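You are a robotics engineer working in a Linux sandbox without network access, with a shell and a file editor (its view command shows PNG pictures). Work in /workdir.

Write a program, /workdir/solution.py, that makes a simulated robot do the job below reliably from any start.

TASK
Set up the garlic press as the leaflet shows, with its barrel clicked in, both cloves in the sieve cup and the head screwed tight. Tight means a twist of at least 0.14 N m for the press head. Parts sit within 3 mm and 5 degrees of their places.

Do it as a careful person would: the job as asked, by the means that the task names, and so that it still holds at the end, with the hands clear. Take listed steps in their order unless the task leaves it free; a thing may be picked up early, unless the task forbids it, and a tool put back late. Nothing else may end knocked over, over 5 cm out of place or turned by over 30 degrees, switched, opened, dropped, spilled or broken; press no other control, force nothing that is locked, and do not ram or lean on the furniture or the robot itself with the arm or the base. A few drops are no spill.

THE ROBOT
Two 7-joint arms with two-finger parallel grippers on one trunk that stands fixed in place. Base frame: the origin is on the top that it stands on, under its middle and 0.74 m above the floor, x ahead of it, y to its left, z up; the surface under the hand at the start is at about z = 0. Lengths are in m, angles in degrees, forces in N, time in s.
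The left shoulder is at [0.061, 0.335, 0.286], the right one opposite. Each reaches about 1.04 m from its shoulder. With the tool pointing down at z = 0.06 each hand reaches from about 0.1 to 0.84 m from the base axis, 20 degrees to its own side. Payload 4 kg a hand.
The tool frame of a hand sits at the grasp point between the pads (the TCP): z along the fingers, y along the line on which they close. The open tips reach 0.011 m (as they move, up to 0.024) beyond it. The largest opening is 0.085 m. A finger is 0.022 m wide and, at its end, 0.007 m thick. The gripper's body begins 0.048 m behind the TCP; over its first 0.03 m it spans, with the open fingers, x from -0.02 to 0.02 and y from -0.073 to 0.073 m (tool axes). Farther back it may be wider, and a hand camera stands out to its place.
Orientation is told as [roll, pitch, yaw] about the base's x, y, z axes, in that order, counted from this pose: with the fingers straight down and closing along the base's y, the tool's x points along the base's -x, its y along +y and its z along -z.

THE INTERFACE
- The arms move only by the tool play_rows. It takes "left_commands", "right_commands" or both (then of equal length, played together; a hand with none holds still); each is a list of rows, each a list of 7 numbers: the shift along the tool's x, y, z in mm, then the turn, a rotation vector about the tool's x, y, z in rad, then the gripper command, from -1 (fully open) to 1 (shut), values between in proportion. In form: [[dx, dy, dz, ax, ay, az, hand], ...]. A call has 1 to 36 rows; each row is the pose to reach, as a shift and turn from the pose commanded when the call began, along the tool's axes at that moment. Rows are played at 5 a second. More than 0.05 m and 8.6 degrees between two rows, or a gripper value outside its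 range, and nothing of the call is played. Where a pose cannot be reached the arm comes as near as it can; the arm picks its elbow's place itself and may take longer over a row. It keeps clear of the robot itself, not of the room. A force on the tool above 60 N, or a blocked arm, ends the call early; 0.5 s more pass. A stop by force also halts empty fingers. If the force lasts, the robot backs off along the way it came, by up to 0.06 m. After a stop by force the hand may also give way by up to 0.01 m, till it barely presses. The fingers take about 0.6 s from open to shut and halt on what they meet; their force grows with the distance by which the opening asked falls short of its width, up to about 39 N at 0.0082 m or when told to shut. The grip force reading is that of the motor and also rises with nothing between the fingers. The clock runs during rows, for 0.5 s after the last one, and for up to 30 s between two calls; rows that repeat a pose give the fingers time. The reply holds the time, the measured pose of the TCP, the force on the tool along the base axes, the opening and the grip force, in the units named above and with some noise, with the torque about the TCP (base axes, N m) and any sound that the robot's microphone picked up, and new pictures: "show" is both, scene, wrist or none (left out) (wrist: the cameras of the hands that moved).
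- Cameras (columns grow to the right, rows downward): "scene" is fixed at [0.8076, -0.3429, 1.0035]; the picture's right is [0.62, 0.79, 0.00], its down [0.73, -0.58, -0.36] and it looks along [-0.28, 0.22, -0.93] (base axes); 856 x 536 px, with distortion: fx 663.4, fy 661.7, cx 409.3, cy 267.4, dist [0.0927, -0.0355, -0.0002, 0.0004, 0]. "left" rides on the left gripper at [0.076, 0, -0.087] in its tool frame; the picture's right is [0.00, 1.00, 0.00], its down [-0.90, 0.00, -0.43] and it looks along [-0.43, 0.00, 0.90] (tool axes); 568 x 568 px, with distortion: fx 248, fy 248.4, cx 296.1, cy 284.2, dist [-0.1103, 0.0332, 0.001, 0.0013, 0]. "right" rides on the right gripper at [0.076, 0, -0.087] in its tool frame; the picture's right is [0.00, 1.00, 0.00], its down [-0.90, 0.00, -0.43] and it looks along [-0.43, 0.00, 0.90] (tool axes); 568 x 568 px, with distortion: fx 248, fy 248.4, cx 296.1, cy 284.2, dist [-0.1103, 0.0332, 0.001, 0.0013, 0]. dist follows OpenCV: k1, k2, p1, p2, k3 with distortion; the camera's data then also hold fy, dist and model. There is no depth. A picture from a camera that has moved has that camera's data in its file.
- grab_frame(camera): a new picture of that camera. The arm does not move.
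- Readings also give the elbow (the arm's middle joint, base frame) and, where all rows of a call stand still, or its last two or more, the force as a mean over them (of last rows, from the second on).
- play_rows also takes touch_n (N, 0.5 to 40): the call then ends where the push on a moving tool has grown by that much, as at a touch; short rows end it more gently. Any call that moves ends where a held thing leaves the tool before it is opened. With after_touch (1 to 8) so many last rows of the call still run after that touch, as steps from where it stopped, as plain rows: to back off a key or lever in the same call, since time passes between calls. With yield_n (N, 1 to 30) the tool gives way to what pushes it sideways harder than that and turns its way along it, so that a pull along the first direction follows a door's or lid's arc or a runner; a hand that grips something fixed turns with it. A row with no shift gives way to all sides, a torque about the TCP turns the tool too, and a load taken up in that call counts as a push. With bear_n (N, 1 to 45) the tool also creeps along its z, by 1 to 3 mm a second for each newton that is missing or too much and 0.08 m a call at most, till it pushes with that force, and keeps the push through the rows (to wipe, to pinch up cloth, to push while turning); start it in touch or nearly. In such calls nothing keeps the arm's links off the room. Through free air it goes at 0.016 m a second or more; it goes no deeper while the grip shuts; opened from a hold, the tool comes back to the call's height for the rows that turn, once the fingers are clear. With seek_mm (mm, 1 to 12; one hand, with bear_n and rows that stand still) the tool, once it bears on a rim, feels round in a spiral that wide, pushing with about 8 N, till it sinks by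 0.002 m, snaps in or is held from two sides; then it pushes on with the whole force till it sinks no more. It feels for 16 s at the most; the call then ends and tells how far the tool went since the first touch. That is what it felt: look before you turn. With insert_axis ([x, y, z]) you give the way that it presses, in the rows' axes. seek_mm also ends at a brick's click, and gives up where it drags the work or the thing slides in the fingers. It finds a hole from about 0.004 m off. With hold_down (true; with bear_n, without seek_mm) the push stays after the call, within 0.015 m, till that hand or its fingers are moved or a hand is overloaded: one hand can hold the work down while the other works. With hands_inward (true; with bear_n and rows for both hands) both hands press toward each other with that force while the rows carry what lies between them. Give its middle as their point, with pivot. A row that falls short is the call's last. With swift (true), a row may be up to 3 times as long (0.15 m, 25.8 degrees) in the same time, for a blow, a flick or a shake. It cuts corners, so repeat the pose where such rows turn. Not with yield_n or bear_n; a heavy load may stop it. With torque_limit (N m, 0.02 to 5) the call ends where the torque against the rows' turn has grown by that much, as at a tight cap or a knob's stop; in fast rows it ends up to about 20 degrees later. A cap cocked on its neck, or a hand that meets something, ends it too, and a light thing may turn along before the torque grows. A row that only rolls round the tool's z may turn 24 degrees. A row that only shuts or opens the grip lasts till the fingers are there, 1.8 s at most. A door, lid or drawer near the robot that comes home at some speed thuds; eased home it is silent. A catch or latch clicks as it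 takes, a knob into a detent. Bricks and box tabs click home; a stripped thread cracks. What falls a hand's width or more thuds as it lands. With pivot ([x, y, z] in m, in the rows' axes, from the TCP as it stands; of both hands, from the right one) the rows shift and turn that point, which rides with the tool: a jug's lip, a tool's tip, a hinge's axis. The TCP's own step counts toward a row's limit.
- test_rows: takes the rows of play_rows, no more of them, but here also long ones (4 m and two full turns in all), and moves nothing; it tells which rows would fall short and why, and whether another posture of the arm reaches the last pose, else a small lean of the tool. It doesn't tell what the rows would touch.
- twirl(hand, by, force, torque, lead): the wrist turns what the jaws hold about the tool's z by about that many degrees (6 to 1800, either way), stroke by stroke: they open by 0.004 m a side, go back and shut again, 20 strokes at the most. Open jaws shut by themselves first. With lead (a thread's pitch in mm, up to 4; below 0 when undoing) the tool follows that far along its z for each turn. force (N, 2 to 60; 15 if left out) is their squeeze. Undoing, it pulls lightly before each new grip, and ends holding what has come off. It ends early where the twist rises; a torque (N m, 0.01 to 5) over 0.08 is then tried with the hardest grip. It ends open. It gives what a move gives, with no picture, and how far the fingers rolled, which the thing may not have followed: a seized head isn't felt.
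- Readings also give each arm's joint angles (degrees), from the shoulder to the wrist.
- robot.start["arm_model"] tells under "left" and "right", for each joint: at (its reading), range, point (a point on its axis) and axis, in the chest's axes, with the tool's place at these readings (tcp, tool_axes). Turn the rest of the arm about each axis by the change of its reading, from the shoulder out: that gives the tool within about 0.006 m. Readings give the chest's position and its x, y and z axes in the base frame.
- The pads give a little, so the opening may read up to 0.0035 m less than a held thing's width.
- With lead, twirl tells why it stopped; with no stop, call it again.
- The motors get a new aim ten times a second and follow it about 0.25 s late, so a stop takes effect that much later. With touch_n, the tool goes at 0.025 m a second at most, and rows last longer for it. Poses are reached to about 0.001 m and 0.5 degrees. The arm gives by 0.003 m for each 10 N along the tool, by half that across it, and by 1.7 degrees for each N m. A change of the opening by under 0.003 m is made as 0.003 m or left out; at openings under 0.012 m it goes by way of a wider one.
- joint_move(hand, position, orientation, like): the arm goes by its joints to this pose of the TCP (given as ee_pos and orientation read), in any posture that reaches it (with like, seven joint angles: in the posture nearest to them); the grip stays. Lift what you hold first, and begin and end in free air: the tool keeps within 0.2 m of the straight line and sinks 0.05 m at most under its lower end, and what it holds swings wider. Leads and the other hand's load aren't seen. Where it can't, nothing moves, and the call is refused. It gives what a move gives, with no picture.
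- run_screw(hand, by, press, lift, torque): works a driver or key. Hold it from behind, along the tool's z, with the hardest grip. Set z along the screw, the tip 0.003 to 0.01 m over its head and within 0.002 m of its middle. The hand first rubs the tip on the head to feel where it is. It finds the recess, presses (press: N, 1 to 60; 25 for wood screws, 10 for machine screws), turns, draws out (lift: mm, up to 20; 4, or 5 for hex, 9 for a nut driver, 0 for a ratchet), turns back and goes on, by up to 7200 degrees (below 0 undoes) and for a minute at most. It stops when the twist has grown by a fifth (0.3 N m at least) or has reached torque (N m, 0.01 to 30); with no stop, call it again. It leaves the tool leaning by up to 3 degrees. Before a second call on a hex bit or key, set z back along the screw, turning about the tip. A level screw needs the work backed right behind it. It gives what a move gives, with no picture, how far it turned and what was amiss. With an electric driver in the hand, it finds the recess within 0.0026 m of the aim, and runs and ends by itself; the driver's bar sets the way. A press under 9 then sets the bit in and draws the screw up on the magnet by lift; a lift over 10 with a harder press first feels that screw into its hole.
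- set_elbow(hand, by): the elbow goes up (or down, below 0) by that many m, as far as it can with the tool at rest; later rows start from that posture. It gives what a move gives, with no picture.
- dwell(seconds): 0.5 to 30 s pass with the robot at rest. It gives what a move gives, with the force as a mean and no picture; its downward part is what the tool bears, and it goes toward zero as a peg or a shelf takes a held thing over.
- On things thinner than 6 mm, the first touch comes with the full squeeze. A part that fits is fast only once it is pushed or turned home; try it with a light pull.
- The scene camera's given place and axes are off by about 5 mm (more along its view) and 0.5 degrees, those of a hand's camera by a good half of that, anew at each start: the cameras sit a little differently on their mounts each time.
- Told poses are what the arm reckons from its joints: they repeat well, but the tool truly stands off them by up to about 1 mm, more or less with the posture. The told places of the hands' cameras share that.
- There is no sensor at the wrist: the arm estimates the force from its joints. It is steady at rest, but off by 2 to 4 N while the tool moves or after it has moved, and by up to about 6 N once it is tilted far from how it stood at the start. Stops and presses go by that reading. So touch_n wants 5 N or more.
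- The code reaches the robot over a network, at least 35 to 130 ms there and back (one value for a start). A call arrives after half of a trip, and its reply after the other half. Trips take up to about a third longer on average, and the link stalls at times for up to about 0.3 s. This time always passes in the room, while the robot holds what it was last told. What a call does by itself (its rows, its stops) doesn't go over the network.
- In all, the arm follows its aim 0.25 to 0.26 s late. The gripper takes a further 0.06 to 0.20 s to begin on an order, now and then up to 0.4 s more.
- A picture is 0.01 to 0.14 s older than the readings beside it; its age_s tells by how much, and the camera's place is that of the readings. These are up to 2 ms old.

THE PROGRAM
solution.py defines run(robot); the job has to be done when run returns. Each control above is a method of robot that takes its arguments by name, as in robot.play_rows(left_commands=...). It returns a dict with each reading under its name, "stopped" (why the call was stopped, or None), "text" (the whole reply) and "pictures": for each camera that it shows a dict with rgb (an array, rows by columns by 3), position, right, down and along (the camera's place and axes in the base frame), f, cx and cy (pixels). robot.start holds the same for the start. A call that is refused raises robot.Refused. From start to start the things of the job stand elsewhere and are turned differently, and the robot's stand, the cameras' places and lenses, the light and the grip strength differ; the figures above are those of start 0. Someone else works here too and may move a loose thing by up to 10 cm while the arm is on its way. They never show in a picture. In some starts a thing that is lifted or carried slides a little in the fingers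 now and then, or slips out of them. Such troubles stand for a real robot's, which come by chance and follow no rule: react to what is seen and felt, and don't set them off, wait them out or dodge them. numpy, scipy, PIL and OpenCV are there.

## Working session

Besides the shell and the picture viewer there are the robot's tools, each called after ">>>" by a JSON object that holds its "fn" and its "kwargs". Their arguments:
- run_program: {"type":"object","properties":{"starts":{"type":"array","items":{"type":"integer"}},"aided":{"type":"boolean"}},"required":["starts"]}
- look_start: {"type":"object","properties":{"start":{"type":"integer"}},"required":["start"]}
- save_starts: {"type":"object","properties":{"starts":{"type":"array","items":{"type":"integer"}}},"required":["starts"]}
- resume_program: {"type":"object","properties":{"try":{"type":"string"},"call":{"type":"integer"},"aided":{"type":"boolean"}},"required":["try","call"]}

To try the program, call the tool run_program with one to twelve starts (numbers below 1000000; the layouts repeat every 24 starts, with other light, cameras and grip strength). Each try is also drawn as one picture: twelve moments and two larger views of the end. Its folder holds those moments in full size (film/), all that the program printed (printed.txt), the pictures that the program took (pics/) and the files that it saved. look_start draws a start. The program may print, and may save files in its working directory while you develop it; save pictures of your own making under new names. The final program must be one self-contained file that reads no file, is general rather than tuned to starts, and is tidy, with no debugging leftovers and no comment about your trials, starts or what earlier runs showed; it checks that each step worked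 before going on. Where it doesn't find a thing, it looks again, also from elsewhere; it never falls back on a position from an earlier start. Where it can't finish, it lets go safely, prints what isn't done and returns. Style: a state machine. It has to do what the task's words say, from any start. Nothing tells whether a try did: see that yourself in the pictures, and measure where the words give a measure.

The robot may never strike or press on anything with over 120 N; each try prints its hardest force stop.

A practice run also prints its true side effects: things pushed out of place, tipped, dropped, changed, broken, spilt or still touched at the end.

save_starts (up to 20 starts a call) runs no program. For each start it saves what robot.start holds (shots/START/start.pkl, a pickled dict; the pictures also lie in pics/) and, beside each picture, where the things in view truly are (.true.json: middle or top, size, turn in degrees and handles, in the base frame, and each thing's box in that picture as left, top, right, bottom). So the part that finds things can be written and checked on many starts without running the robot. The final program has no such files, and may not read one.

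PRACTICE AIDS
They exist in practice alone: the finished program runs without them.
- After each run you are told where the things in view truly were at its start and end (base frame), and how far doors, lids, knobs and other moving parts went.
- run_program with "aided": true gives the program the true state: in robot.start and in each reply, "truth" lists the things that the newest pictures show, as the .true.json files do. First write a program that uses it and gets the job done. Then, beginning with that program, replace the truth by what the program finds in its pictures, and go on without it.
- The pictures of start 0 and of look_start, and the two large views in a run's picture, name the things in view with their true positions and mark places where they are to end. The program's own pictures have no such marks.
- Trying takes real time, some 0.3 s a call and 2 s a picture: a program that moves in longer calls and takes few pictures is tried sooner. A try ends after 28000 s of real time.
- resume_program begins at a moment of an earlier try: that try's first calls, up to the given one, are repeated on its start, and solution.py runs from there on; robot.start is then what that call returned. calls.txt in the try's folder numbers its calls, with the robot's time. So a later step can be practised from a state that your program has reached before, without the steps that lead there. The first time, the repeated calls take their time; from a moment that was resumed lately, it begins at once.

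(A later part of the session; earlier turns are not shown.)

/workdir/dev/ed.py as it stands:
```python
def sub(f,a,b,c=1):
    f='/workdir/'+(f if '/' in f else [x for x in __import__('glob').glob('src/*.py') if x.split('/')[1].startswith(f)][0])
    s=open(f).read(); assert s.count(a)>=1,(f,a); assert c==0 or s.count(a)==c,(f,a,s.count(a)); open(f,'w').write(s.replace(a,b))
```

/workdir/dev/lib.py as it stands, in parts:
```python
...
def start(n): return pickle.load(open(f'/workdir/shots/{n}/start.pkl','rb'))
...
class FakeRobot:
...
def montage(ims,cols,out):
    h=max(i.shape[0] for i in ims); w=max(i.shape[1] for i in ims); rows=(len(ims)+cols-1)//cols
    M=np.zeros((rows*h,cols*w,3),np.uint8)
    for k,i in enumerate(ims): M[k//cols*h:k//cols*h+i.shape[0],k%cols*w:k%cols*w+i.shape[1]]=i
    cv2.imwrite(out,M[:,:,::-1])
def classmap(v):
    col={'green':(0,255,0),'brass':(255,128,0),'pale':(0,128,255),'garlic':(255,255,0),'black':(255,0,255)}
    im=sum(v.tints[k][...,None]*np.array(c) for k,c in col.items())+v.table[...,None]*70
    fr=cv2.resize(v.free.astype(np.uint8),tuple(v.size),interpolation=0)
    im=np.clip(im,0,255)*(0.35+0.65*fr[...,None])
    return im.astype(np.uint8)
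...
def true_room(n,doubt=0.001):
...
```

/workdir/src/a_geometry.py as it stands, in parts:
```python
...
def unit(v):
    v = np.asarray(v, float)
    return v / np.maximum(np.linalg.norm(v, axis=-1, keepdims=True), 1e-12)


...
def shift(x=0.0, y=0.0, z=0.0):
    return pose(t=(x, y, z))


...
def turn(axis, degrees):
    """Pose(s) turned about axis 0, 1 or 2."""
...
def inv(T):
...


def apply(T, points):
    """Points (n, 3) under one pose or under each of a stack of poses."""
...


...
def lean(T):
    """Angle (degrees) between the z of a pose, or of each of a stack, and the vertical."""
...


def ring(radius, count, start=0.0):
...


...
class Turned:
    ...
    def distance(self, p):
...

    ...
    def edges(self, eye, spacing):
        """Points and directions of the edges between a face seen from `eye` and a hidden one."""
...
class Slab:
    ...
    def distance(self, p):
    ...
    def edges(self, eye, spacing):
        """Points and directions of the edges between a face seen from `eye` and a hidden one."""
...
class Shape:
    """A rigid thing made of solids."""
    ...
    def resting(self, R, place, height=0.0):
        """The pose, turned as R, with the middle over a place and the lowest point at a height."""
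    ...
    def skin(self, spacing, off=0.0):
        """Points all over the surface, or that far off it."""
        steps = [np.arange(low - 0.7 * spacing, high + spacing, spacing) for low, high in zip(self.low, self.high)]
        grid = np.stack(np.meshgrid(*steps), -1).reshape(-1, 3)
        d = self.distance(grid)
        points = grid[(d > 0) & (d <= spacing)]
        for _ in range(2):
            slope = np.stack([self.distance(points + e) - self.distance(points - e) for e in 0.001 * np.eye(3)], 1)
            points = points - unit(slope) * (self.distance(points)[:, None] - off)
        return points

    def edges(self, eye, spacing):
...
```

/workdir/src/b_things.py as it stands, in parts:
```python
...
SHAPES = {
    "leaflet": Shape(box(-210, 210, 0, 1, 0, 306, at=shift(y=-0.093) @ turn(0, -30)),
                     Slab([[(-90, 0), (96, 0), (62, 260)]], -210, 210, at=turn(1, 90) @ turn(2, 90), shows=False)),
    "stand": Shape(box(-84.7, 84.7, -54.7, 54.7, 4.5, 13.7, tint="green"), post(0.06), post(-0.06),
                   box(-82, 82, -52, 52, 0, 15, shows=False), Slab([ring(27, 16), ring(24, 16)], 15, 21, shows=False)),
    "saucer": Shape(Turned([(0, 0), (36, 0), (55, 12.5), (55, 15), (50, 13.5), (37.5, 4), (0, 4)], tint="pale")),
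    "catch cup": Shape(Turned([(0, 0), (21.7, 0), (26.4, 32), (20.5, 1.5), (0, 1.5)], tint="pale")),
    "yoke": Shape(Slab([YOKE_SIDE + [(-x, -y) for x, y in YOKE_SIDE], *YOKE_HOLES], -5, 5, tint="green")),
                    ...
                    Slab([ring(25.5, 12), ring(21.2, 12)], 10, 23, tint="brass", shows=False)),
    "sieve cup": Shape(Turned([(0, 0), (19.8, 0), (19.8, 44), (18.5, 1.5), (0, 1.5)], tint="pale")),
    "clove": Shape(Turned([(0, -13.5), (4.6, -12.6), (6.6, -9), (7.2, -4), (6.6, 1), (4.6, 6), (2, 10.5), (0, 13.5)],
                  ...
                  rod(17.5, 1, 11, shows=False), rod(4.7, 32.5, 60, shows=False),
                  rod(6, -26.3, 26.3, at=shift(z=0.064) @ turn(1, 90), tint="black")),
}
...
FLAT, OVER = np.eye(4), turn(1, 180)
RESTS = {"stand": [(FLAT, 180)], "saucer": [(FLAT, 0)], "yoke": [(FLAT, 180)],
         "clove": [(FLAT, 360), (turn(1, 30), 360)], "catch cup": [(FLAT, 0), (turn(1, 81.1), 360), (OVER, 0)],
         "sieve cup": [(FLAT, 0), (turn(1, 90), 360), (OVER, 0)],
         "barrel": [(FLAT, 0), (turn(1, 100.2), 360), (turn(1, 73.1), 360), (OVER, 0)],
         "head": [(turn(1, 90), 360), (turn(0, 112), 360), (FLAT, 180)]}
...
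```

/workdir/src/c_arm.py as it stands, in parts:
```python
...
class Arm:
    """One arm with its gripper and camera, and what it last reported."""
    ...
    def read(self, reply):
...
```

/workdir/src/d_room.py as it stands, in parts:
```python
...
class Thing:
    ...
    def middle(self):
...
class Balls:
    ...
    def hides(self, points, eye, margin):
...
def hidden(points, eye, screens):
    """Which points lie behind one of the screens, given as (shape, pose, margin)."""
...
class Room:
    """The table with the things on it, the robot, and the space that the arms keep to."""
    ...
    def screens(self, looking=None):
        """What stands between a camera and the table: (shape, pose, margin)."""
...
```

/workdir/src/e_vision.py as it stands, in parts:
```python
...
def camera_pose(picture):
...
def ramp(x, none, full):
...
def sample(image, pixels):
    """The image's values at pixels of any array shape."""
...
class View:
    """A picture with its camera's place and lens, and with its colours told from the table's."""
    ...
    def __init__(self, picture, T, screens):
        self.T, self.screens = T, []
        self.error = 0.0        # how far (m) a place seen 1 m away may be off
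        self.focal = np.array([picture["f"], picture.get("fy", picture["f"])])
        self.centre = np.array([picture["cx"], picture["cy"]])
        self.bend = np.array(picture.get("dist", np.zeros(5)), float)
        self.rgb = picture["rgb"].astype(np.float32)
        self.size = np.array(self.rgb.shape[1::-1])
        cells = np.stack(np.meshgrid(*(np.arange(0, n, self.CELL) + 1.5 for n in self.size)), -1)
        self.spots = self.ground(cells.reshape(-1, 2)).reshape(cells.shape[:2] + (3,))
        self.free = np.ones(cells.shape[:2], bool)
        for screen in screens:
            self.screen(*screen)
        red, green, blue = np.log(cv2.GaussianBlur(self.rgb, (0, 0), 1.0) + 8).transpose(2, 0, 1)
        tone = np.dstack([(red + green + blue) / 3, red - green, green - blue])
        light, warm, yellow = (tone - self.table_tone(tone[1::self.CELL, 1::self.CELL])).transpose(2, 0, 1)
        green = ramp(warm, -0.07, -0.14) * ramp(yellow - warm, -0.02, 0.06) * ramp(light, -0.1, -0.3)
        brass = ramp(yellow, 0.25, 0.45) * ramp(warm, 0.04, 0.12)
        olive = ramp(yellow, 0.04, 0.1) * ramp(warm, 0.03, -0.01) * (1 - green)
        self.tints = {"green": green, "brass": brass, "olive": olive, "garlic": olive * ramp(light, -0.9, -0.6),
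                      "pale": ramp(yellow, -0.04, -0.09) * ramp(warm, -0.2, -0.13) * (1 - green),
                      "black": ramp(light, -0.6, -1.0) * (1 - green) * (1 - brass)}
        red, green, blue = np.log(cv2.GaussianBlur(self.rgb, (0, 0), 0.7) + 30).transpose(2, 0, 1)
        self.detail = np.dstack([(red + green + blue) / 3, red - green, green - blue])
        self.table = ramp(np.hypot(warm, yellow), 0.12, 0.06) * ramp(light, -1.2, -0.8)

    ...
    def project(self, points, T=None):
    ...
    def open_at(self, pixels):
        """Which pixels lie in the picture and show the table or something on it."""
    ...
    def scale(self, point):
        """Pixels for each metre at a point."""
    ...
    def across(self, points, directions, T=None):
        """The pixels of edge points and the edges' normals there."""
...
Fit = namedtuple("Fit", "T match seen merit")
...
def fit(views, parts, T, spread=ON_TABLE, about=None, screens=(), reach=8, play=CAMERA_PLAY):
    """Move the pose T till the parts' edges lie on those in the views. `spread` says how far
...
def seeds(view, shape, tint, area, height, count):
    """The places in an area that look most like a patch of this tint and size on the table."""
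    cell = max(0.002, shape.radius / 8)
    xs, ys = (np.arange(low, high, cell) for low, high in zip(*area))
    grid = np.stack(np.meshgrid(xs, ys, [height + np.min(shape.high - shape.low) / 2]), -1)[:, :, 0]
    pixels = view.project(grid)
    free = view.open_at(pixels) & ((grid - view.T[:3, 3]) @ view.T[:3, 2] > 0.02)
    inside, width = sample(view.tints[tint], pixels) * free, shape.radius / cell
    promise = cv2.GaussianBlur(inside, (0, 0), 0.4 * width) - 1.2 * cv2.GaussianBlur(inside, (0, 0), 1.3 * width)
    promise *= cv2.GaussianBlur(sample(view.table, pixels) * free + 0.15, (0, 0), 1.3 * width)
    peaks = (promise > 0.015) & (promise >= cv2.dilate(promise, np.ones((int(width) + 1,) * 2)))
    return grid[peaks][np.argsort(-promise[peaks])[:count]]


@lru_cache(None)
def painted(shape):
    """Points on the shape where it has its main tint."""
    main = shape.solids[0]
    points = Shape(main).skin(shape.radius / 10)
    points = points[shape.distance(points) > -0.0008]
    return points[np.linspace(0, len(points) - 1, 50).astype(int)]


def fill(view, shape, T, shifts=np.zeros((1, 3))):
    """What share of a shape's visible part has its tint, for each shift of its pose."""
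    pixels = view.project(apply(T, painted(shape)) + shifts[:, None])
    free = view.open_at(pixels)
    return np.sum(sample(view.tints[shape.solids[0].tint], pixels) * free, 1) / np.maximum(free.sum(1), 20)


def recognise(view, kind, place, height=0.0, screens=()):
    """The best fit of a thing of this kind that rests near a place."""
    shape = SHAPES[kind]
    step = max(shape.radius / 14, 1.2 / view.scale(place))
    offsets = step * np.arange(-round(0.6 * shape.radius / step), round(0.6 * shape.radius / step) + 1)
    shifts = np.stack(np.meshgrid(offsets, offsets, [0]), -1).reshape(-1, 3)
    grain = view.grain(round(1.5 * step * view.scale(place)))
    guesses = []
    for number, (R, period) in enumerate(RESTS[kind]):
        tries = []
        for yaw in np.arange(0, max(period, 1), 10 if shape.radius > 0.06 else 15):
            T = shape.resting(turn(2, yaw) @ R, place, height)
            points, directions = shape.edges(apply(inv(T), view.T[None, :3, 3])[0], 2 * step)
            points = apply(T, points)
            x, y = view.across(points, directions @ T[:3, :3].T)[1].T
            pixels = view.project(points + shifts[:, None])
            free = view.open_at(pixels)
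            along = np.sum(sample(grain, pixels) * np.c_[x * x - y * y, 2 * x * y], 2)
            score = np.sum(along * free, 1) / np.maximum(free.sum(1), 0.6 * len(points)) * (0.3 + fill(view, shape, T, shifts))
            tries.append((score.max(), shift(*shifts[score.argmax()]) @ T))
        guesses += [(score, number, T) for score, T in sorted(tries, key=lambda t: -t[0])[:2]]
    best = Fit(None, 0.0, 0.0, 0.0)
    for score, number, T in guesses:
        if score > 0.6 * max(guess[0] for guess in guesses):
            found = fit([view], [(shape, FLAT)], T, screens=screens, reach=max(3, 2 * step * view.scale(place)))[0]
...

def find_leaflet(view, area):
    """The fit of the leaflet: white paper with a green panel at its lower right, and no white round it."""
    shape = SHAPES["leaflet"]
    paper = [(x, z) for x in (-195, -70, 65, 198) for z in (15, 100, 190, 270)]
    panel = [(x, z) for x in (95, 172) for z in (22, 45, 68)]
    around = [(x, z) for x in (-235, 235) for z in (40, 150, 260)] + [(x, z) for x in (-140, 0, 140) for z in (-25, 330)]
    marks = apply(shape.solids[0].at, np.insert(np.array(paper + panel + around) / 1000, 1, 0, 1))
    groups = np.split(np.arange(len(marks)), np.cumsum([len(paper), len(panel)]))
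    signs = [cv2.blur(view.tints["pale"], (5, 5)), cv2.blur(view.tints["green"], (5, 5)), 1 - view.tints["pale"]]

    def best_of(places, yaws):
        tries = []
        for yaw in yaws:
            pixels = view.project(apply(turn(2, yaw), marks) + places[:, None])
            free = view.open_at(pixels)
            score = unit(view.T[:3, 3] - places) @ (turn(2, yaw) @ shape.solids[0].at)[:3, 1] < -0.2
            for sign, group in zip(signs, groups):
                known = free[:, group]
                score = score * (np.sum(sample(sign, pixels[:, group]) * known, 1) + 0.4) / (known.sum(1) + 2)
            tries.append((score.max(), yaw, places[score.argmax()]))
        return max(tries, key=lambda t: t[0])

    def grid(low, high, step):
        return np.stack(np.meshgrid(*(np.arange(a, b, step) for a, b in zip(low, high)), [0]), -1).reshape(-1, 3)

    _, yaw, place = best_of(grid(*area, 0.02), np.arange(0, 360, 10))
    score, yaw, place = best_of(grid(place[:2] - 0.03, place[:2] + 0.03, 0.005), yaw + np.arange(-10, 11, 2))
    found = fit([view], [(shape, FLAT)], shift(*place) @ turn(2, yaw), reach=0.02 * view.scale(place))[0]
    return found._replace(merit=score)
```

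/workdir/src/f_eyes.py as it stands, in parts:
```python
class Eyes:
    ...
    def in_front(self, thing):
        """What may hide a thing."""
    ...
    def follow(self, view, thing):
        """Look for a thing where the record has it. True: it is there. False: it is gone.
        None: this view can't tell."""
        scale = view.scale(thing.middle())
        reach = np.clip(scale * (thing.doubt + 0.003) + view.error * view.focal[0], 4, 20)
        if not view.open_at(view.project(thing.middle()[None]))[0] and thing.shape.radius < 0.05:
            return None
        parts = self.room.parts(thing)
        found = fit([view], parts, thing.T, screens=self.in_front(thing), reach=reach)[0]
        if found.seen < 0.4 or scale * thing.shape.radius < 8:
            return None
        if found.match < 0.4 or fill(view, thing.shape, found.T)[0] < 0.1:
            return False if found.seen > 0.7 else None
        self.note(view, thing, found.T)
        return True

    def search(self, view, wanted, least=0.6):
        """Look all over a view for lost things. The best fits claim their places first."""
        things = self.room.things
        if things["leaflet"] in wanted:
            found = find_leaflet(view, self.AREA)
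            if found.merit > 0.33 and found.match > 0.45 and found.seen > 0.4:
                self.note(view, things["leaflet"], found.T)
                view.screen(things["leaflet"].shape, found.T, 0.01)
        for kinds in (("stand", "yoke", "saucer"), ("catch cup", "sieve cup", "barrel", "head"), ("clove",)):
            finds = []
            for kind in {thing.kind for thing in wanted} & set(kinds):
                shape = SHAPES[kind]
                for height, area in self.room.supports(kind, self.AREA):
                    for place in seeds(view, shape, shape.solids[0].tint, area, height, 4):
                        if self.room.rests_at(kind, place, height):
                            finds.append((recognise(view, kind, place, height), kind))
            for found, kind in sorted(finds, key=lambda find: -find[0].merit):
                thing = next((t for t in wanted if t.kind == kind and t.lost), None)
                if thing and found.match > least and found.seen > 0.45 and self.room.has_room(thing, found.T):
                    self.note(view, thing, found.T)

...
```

```bash
cd /workdir
cat > dev/t_cups.py <<'E'
from lib import *
ims=[]
for n in map(int,sys.argv[2:]):
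    st=start(n); rb=FakeRobot(st); arms=[Arm(rb,s,None) for s in('left','right')]; room=Room(arms); tr=true_room(n)
    p=st['pictures']['scene']; v=View(p,camera_pose(p),room.screens()); cm=classmap(v)
    for k in sys.argv[1].split(','):
        t=[t for kk,t in tr.things.items() if kk.startswith(k)][0]; c=v.project(t.middle()[None])[0]; h=v.scale(t.middle())*0.065; s=100/h
        M=np.array([[s,0,100-s*c[0]],[0,s,100-s*c[1]]])
        ims+=[cv2.warpAffine(a,M,(200,200),flags=cv2.INTER_CUBIC) for a in (v.rgb.astype(np.uint8),cm)]
montage(ims,8,'/workdir/tmp/m.png')
E
cd dev; python t_cups.py catch,sieve 0 2 4 5 9 16 17 33 28 29
```

```text
(no output)
```

View /workdir/tmp/m.png

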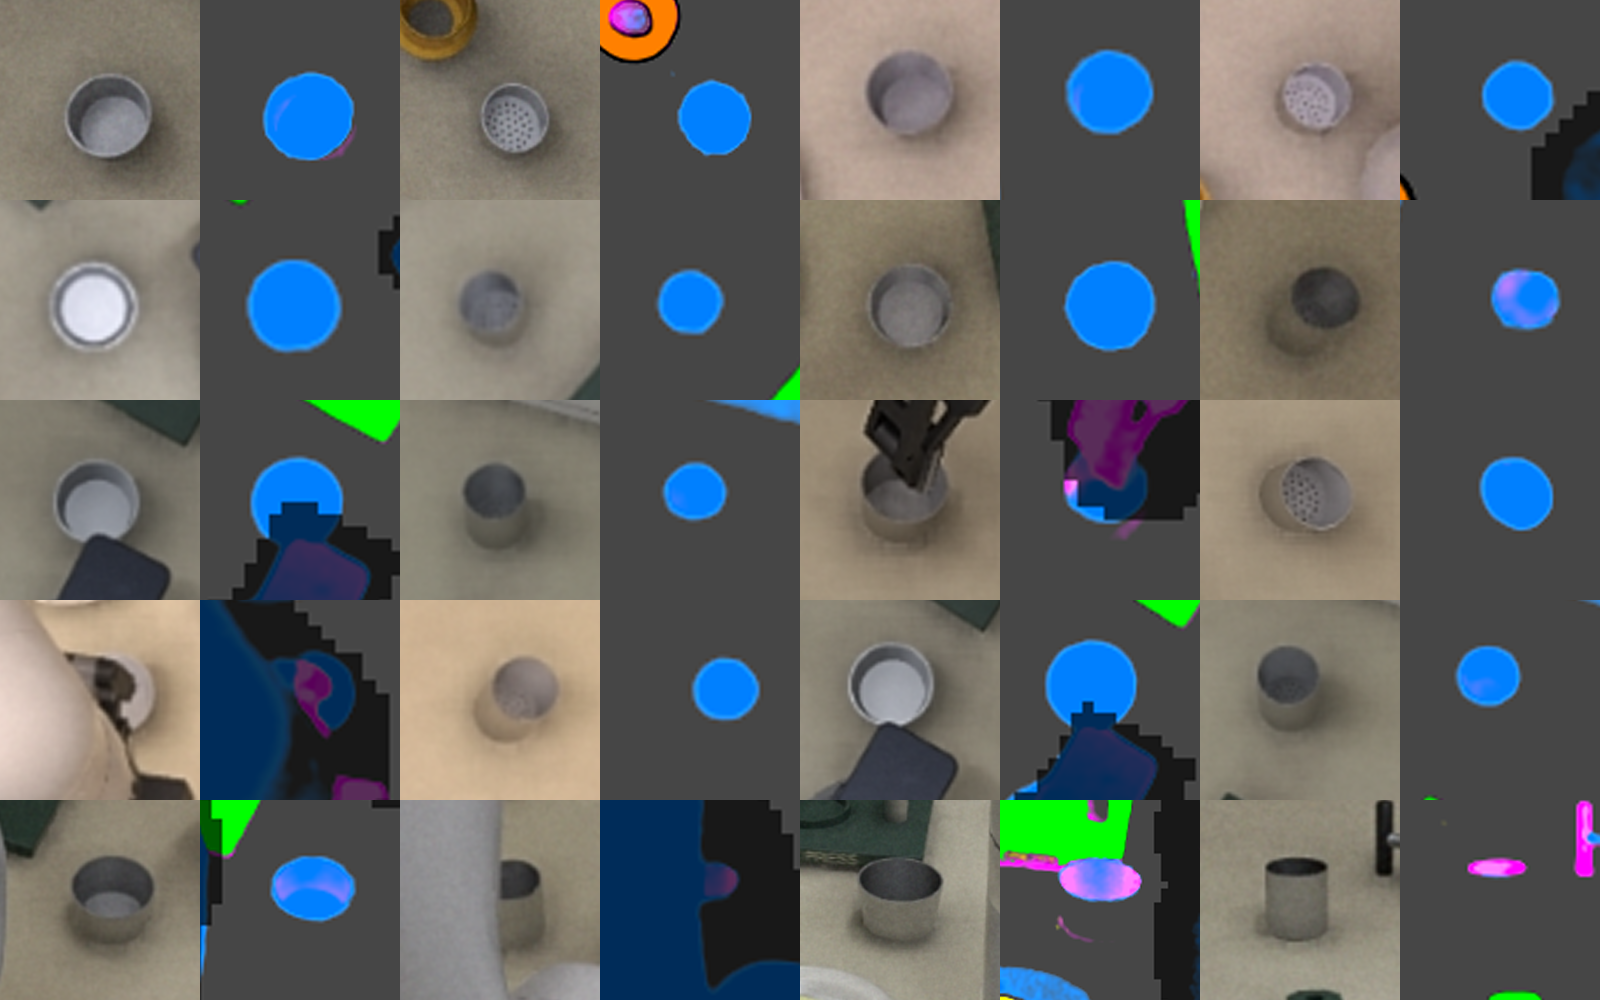

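```bash
cd /workdir; python - <<'E'
import sys; sys.path.insert(0,'dev')
from ed import sub
s=open('src/e_vision.py').read()
a=s.index('@lru_cache(None)\ndef painted'); b=s.index('def find_leaflet')
s=s[:a]+'''@lru_cache(None)
def painted(shape):
    """Points on the shape where it has its main tint, and the normals there."""
    points = Shape(shape.solids[0]).skin(shape.radius / 10)
    points = points[shape.distance(points) > -0.0008]
    points = points[np.random.default_rng(0).permutation(len(points))[:240]]
    return points + 0.0005 * shape.normals(points), shape.normals(points)


def likeness(view, shape, T, shifts=np.zeros((1, 3)), screens=()):
    """For each shift of a pose, how well (0 to 1) the shape's tint is seen on it and not round it."""
    tint, eye = view.tints[shape.solids[0].tint], apply(inv(T), view.T[None, :3, 3])[0]
    points, normals = painted(shape)
    shown = ~shape.hides(points, eye, -0.0002) & ~hidden(apply(T, points), view.T[:3, 3], screens)
    if shape.solids[0].tint == "steel":     # an outer face that mirrors the table has the table's colour
        rays = unit(points - eye)
        mirrored = rays - 2 * np.sum(rays * normals, 1, keepdims=True) * normals
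        shown &= (mirrored @ T[2, :3] > 0.1) | (np.sum(points[:, :2] * normals[:, :2], 1) < -0.005)
    corners, ways = apply(T, shape.points), ring(1.0, 24)
    outermost = corners[np.argmax(view.project(corners) @ ways.T, 0)]
    around = view.project(outermost + shifts[:, None]) + ways * (2 + 0.1 * shape.radius * view.scale(T[:3, 3]))
    spill = np.mean(sample(tint, around) * view.open_at(around), 1)
    if not shown.any():
        return 0 * spill
    pixels = view.project(apply(T, points[shown]) + shifts[:, None])
    free = view.open_at(pixels)
    return np.sum(sample(tint, pixels) * free, 1) / np.maximum(free.sum(1), 0.3 * shown.sum()) * (1 - spill)


def recognise(view, kind, place, height, screens, upset):
    """The best fit of a thing of this kind that rests near a place. `upset` says how
    likely (0 to 1) it is to rest in another way than the usual one."""
    shape = SHAPES[kind]
    step = max(shape.radius / 14, 1.2 / view.scale(place))
    offsets = step * np.arange(-round(0.6 * shape.radius / step), round(0.6 * shape.radius / step) + 1)
    shifts = np.stack(np.meshgrid(offsets, offsets, [0]), -1).reshape(-1, 3)
    grain = view.grain(round(1.5 * step * view.scale(place)))
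    guesses = []
    for (R, period), prior in zip(RESTS[kind], (1, upset, upset, upset)):
        tries = []
        for yaw in np.arange(0, max(period, 1), 10 if shape.radius > 0.06 else 15):
            T = shape.resting(turn(2, yaw) @ R, place, height)
            points, directions = shape.edges(apply(inv(T), view.T[None, :3, 3])[0], 2 * step)
            points = apply(T, points)
            x, y = view.across(points, directions @ T[:3, :3].T)[1].T
            pixels = view.project(points + shifts[:, None])
            free = view.open_at(pixels)
            along = np.sum(sample(grain, pixels) * np.c_[x * x - y * y, 2 * x * y], 2)
            score = np.sum(along * free, 1) / np.maximum(free.sum(1), 0.6 * len(points))
            score *= 0.1 + likeness(view, shape, T, shifts)
            tries.append((prior * score.max(), prior, shift(*shifts[score.argmax()]) @ T))
        guesses += sorted(tries, key=lambda t: -t[0])[:2]
    best = Fit(None, 0.0, 0.0, 0.0)
    for score, prior, T in guesses:
        if score > 0.6 * max(guess[0] for guess in guesses):
            found = fit([view], [(shape, FLAT)], T, screens=screens, reach=max(3, 2 * step * view.scale(place)))[0]
            found = found._replace(merit=prior * found.match * likeness(view, shape, found.T, screens=screens)[0])
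            best = max(best, found, key=lambda f: f.merit)
    return best


'''+s[b:]
open('src/e_vision.py','w').write(s)
sub('a','''            slope = np.stack([self.distance(points + e) - self.distance(points - e) for e in 0.001 * np.eye(3)], 1)
            points = points - unit(slope) * (self.distance(points)[:, None] - off)
        return points
''','''            points = points - self.normals(points, 0.001) * (self.distance(points)[:, None] - off)
        return points

    def normals(self, points, step=0.0005):
        return unit(np.stack([self.distance(points + e) - self.distance(points - e) for e in step * np.eye(3)], 1))
''')
sub('b','''(20.5, 1.5), (0, 1.5)], tint="pale")''','''(20.5, 1.5), (0, 1.5)], tint="steel")''')
sub('b','''(18.5, 1.5), (0, 1.5)], tint="pale")''','''(18.5, 1.5), (0, 1.5)], tint="steel")''')
sub('e','''        self.tints = {"green": green, "brass": brass, "olive": olive, "garlic": olive * ramp(light, -0.9, -0.6),
                      "pale": ramp(yellow, -0.04, -0.09) * ramp(warm, -0.2, -0.13) * (1 - green),
                      "black": ramp(light, -0.6, -1.0) * (1 - green) * (1 - brass)}
''','''        pale = ramp(yellow, -0.04, -0.09) * ramp(warm, -0.2, -0.13) * (1 - green)
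        self.tints = {"green": green, "brass": brass, "pale": pale, "steel": pale,
                      "olive": olive, "garlic": olive * ramp(light, -0.9, -0.6)}
''')
sub('b',''' @ turn(1, 90), tint="black")),''',''' @ turn(1, 90))),''')
sub('e','''    grid = np.stack(np.meshgrid(xs, ys, [height + np.min(shape.high - shape.low) / 2]), -1)[:, :, 0]
''','''    height += np.min(shape.high - shape.low) * (0.95 if tint == "steel" else 0.5)
    grid = np.stack(np.meshgrid(xs, ys, [height]), -1)[:, :, 0]
''')
sub('f','''fill(view, thing.shape, found.T)[0] < 0.1''','''likeness(view, thing.shape, found.T, screens=self.in_front(thing))[0] < 0.1''')
sub('f','''finds.append((recognise(view, kind, place, height), kind))''','''finds.append((recognise(view, kind, place, height, (), 1.0), kind))''')
sub('dev/lib.py',''','black':(255,0,255)}''','}')
sub('dev/lib.py','''    im=sum(v.tints[k][...,None]*np.array(c) for k,c in col.items())''','''    im=sum(v.tints[k][...,None]*np.array(c) for k,c in col.items())''')
E
cat > dev/t_rec.py <<'E'
from lib import *
# for true things in scene shots: score of each kind/rest hypothesis near it
import lib
GROUPS={'catch cup':('catch cup','sieve cup'),'sieve cup':('catch cup','sieve cup'),'barrel':('barrel','head'),'head':('barrel','head'),'stand':('stand','yoke'),'yoke':('stand','yoke'),'saucer':('saucer',),'first clove':('clove',)}
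def trial(v,name,T,tag):
    out=[]
    for kind in GROUPS[name]:
        sh=SHAPES[kind]; c=apply(T,SHAPES['clove' if 'clove' in name else name].middle[None])[0]
        S=seeds(v,sh,sh.solids[0].tint,np.array([c[:2]-0.15,c[:2]+0.15]),0.004*(kind=='clove'),6); S=[s for s in S if np.linalg.norm(s[:2]-c[:2])<0.045]
        if not S: out.append(f'{kind[:3]}:noseed'); continue
        for up in (0,1):
            f=max((recognise(v,kind,s,0.004*(kind=='clove'),(),up) for s in S),key=lambda f:f.merit)
            if f.T is None: continue
            if up==0 or lean(f.T)!=lean(f0.T): out.append(f"{kind[:3]}{lean(f.T):.0f}:{f.merit:.2f}(m{f.match:.2f} s{f.seen:.1f})")
            if up==0: f0=f
    print(tag,f'{name[:5]:5s}',' '.join(out),flush=True)
if __name__=='__main__':
  for n in map(int,sys.argv[2:]):
    st=start(n); rb=FakeRobot(st); arms=[Arm(rb,s,None) for s in('left','right')]; room=Room(arms); tr=true_room(n)
    p=st['pictures']['scene']; v=View(p,camera_pose(p),room.screens())
    for k in sys.argv[1].split(','):
        name=[kk for kk in tr.things if kk.startswith(k)][0]; t=tr.things[name]
        if t.T is not None and v.open_at(v.project(t.middle()[None]))[0]: trial(v,name,t.T,n)
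E
cd dev; (python t_rec.py catch,sieve $(seq 0 2 38) > ../tmp/a.txt &  python t_rec.py catch,sieve $(seq 1 2 39) > ../tmp/b.txt; wait); sort -k2,2 -k1,1n ../tmp/a.txt ../tmp/b.txt
```

```text
0 catch cat0:0.82(m0.87 s1.0) cat180:0.87(m0.90 s1.0) sie0:0.46(m0.59 s1.0) sie90:0.60(m0.61 s1.0)
1 catch cat0:0.65(m0.81 s1.0) sie0:0.43(m0.51 s1.0) sie90:0.64(m0.65 s1.0)
2 catch cat0:0.63(m0.84 s1.0) sie0:0.55(m0.57 s1.0)
3 catch cat0:0.70(m0.84 s1.0) sie0:0.44(m0.49 s1.0) sie90:0.63(m0.63 s1.0)
4 catch cat0:0.52(m0.68 s1.0) cat180:0.69(m0.87 s1.0) sie0:0.30(m0.98 s1.0) sie90:0.66(m0.67 s1.0)
5 catch cat0:0.74(m0.76 s1.0) cat180:0.79(m0.80 s1.0) sie0:0.32(m0.68 s1.0) sie90:0.56(m0.57 s1.0)
6 catch cat0:0.33(m0.84 s1.0) cat81:0.57(m0.75 s1.0) sie0:0.23(m0.45 s1.0) sie90:0.42(m0.55 s1.0)
7 catch cat0:0.50(m0.71 s1.0) cat180:0.52(m0.67 s1.0) sie0:0.37(m0.44 s1.0) sie90:0.54(m0.55 s1.0)
8 catch cat0:0.85(m0.89 s1.0) sie0:0.46(m0.56 s1.0) sie180:0.64(m0.74 s1.0)
9 catch cat0:0.93(m0.93 s0.5) sie0:0.60(m0.77 s0.7) sie90:0.67(m0.69 s0.6)
10 catch cat0:0.68(m0.76 s1.0) sie0:0.53(m0.56 s1.0) sie180:0.59(m0.62 s1.0)
11 catch cat0:0.55(m0.79 s1.0) sie0:0.47(m0.57 s1.0) sie90:0.54(m0.59 s1.0)
12 catch cat0:0.82(m0.86 s1.0) cat180:0.82(m0.84 s1.0) sie0:0.35(m0.62 s1.0) sie180:0.53(m0.63 s1.0)
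13 catch cat0:0.74(m0.79 s1.0) sie0:0.55(m0.61 s1.0) sie180:0.62(m0.67 s1.0)
14 catch cat0:0.75(m0.85 s0.8) sie0:0.63(m0.64 s0.7) sie180:0.78(m0.80 s0.7)
15 catch cat0:0.70(m0.76 s1.0) sie0:0.50(m0.54 s1.0) sie180:0.63(m0.68 s1.0)
18 catch cat0:0.77(m0.87 s1.0) sie0:0.49(m0.52 s1.0) sie180:0.55(m0.59 s1.0)
19 catch cat0:0.64(m0.80 s1.0) sie0:0.42(m0.50 s1.0) sie90:0.55(m0.56 s1.0)
20 catch cat0:0.69(m0.82 s1.0) sie0:0.41(m0.49 s1.0) sie90:0.62(m0.63 s1.0)
21 catch cat0:0.82(m0.89 s1.0) sie0:0.57(m0.65 s1.0) sie180:0.68(m0.77 s1.0)
22 catch cat0:0.78(m0.87 s1.0) sie0:0.64(m0.67 s1.0) sie180:0.80(m0.84 s1.0)
23 catch cat0:0.71(m0.87 s1.0) sie0:0.61(m0.64 s1.0) sie180:0.74(m0.78 s1.0)
24 catch cat0:0.84(m0.86 s1.0) sie0:0.44(m0.54 s1.0) sie180:0.58(m0.69 s1.0)
25 catch cat0:0.73(m0.78 s1.0) sie0:0.62(m0.65 s1.0) sie180:0.76(m0.79 s1.0)
26 catch cat0:0.77(m0.79 s1.0) sie0:0.38(m0.44 s1.0) sie90:0.46(m0.47 s1.0)
27 catch cat0:0.72(m0.88 s1.0) sie0:0.46(m0.55 s1.0) sie90:0.63(m0.67 s1.0)
28 catch cat0:0.43(m0.74 s1.0) cat81:0.63(m0.67 s1.0) sie0:0.36(m0.46 s1.0) sie90:0.55(m0.56 s1.0)
29 catch cat0:0.25(m0.71 s1.0) cat81:0.53(m0.70 s1.0) sie0:0.20(m0.49 s1.0) sie90:0.38(m0.45 s1.0)
30 catch cat0:0.55(m0.82 s1.0) sie0:0.37(m0.46 s1.0) sie90:0.60(m0.61 s1.0)
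31 catch cat0:0.59(m0.75 s1.0) sie0:0.37(m0.47 s1.0) sie180:0.51(m0.59 s1.0)
32 catch cat0:0.88(m0.90 s1.0) sie0:0.36(m0.70 s1.0) sie90:0.57(m0.58 s1.0)
33 catch cat0:0.93(m0.94 s0.6) sie0:0.40(m0.88 s0.7) sie90:0.70(m0.72 s0.7)
34 catch cat0:0.56(m0.74 s1.0) sie0:0.33(m0.40 s1.0) sie90:0.57(m0.58 s1.0)
35 catch cat0:0.66(m0.81 s1.0) sie0:0.40(m0.49 s1.0) sie90:0.54(m0.55 s1.0)
36 catch cat0:0.25(m0.80 s1.0) cat81:0.62(m0.82 s1.0) sie0:0.29(m0.55 s1.0) sie90:0.45(m0.60 s1.0)
37 catch cat0:0.74(m0.82 s1.0) sie0:0.58(m0.61 s1.0) sie180:0.74(m0.77 s1.0)
39 catch cat0:0.57(m0.80 s1.0) sie0:0.37(m0.46 s1.0) sie180:0.65(m0.74 s1.0)
0 sieve cat0:0.21(m0.40 s1.0) cat81:0.36(m0.44 s1.0) sie0:0.77(m0.84 s1.0)
1 sieve cat0:0.24(m0.51 s1.0) cat81:0.28(m0.36 s1.0) sie0:0.67(m0.78 s1.0)
2 sieve cat0:0.24(m0.55 s1.0) cat81:0.43(m0.57 s1.0) sie0:0.69(m0.84 s1.0)
3 sieve cat0:0.18(m0.55 s1.0) cat81:0.24(m0.56 s1.0) sie0:0.51(m0.86 s1.0)
4 sieve cat0:0.20(m0.53 s1.0) cat180:0.23(m0.52 s1.0) sie0:0.50(m0.74 s1.0)
5 sieve cat0:0.15(m0.39 s1.0) cat81:0.29(m0.43 s1.0) sie0:0.34(m0.73 s1.0) sie90:0.35(m0.51 s1.0)
6 sieve cat0:0.10(m0.35 s1.0) cat81:0.30(m0.41 s1.0) sie0:0.30(m0.74 s1.0) sie90:0.36(m0.58 s1.0)
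7 sieve cat0:0.11(m0.42 s1.0) cat81:0.24(m0.42 s1.0) sie0:0.35(m0.70 s1.0)
8 sieve cat0:0.20(m0.49 s1.0) cat81:0.34(m0.47 s1.0) sie0:0.58(m0.78 s1.0)
9 sieve cat0:0.13(m0.51 s1.0) cat81:0.30(m0.47 s1.0) sie0:0.46(m0.79 s1.0)
10 sieve cat0:0.11(m0.38 s1.0) cat81:0.29(m0.45 s1.0) sie0:0.36(m0.81 s1.0) sie90:0.38(m0.59 s1.0)
11 sieve cat0:0.32(m0.55 s1.0) cat81:0.45(m0.59 s1.0) sie0:0.71(m0.88 s1.0) sie180:0.77(m0.91 s1.0)
12 sieve cat0:0.23(m0.45 s1.0) cat81:0.42(m0.54 s1.0) sie0:0.73(m0.82 s1.0)
13 sieve cat0:0.24(m0.51 s1.0) cat81:0.26(m0.34 s1.0) sie0:0.62(m0.74 s1.0)
14 sieve cat0:0.25(m0.56 s1.0) cat81:0.32(m0.45 s1.0) sie0:0.67(m0.82 s1.0)
15 sieve cat0:0.19(m0.40 s1.0) cat81:0.37(m0.49 s1.0) sie0:0.71(m0.80 s1.0)
16 sieve cat0:0.19(m0.48 s1.0) cat81:0.28(m0.42 s1.0) sie0:0.55(m0.81 s1.0)
17 sieve cat0:0.13(m0.44 s1.0) cat81:0.27(m0.45 s1.0) sie0:0.40(m0.78 s1.0)
18 sieve cat0:0.22(m0.50 s1.0) cat81:0.34(m0.45 s1.0) sie0:0.62(m0.74 s1.0)
19 sieve cat0:0.21(m0.57 s1.0) cat81:0.26(m0.55 s1.0) sie0:0.50(m0.80 s1.0)
20 sieve cat0:0.20(m0.41 s1.0) cat81:0.39(m0.50 s1.0) sie0:0.85(m0.89 s1.0)
21 sieve cat0:0.23(m0.57 s1.0) cat81:0.28(m0.57 s1.0) sie0:0.52(m0.80 s1.0)
22 sieve cat0:0.21(m0.54 s1.0) cat180:0.28(m0.62 s1.0) sie0:0.62(m0.81 s1.0)
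23 sieve cat0:0.25(m0.49 s1.0) cat81:0.37(m0.50 s1.0) sie0:0.49(m0.80 s1.0) sie180:0.53(m0.66 s1.0)
24 sieve cat0:0.19(m0.43 s1.0) cat81:0.29(m0.42 s1.0) sie0:0.51(m0.69 s1.0)
25 sieve cat0:0.20(m0.47 s1.0) cat81:0.31(m0.43 s1.0) sie0:0.61(m0.76 s1.0)
26 sieve cat0:0.18(m0.47 s1.0) cat81:0.33(m0.47 s1.0) sie0:0.57(m0.69 s1.0)
27 sieve cat0:0.21(m0.57 s1.0) cat81:0.29(m0.46 s1.0) sie0:0.52(m0.85 s1.0)
29 sieve cat0:0.02(m0.34 s1.0) cat81:0.07(m0.47 s1.0) sie0:0.08(m0.93 s1.0) sie90:0.19(m0.66 s1.0)
30 sieve cat0:0.22(m0.49 s1.0) cat81:0.35(m0.45 s1.0) sie0:0.67(m0.88 s1.0)
31 sieve cat0:0.15(m0.43 s1.0) cat81:0.28(m0.42 s1.0) sie0:0.46(m0.69 s1.0)
32 sieve cat0:0.19(m0.49 s1.0) cat81:0.26(m0.37 s1.0) sie0:0.55(m0.75 s1.0)
33 sieve cat0:0.14(m0.41 s1.0) cat81:0.31(m0.42 s1.0) sie0:0.46(m0.73 s1.0)
34 sieve cat0:0.12(m0.36 s1.0) cat81:0.27(m0.38 s1.0) sie0:0.40(m0.79 s1.0)
35 sieve cat0:0.25(m0.51 s1.0) cat81:0.42(m0.53 s1.0) sie0:0.83(m0.93 s1.0)
37 sieve cat0:0.21(m0.47 s1.0) cat81:0.35(m0.45 s1.0) sie0:0.75(m0.83 s1.0) sie180:0.76(m0.87 s1.0)
38 sieve cat0:0.23(m0.50 s1.0) cat81:0.37(m0.48 s1.0) sie0:0.71(m0.85 s1.0)
39 sieve cat0:0.20(m0.49 s1.0) cat180:0.26(m0.54 s1.0) sie0:0.56(m0.86 s1.0)
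```

```bash
cd /workdir; ls; wc -l src/*.py dev/*.py
```

```text
dev
pics
runs
shots
solution.py
src
start0
tmp
   269 src/a_geometry.py
    65 src/b_things.py
   190 src/c_arm.py
   272 src/d_room.py
   291 src/e_vision.py
   122 src/f_eyes.py
   234 src/g_plans.py
   409 src/h_job.py
    40 dev/base0.py
    20 dev/build.py
   119 dev/devtail.py
     3 dev/ed.py
    18 dev/ex1.py
    10 dev/ex10.py
    26 dev/ex2.py
    18 dev/ex3.py
    31 dev/ex4.py
    28 dev/ex5.py
    10 dev/ex6.py
    31 dev/ex7.py
    15 dev/ex8.py
    28 dev/ex8b.py
    15 dev/ex9.py
    34 dev/exlib.py
    88 dev/geo.py
    41 dev/ik0.py
    92 dev/lib.py
    18 dev/mont.py
    15 dev/show.py
    14 dev/t_class.py
     8 dev/t_class2.py
    10 dev/t_cups.py
    34 dev/t_dims.py
    20 dev/t_find.py
     9 dev/t_leaf.py
    19 dev/t_leaf2.py
    20 dev/t_plan.py
    23 dev/t_rec.py
    20 dev/t_search.py
    21 dev/vis0.py
     8 dev/x1.py
     3 dev/x2.py
  2761 total
```

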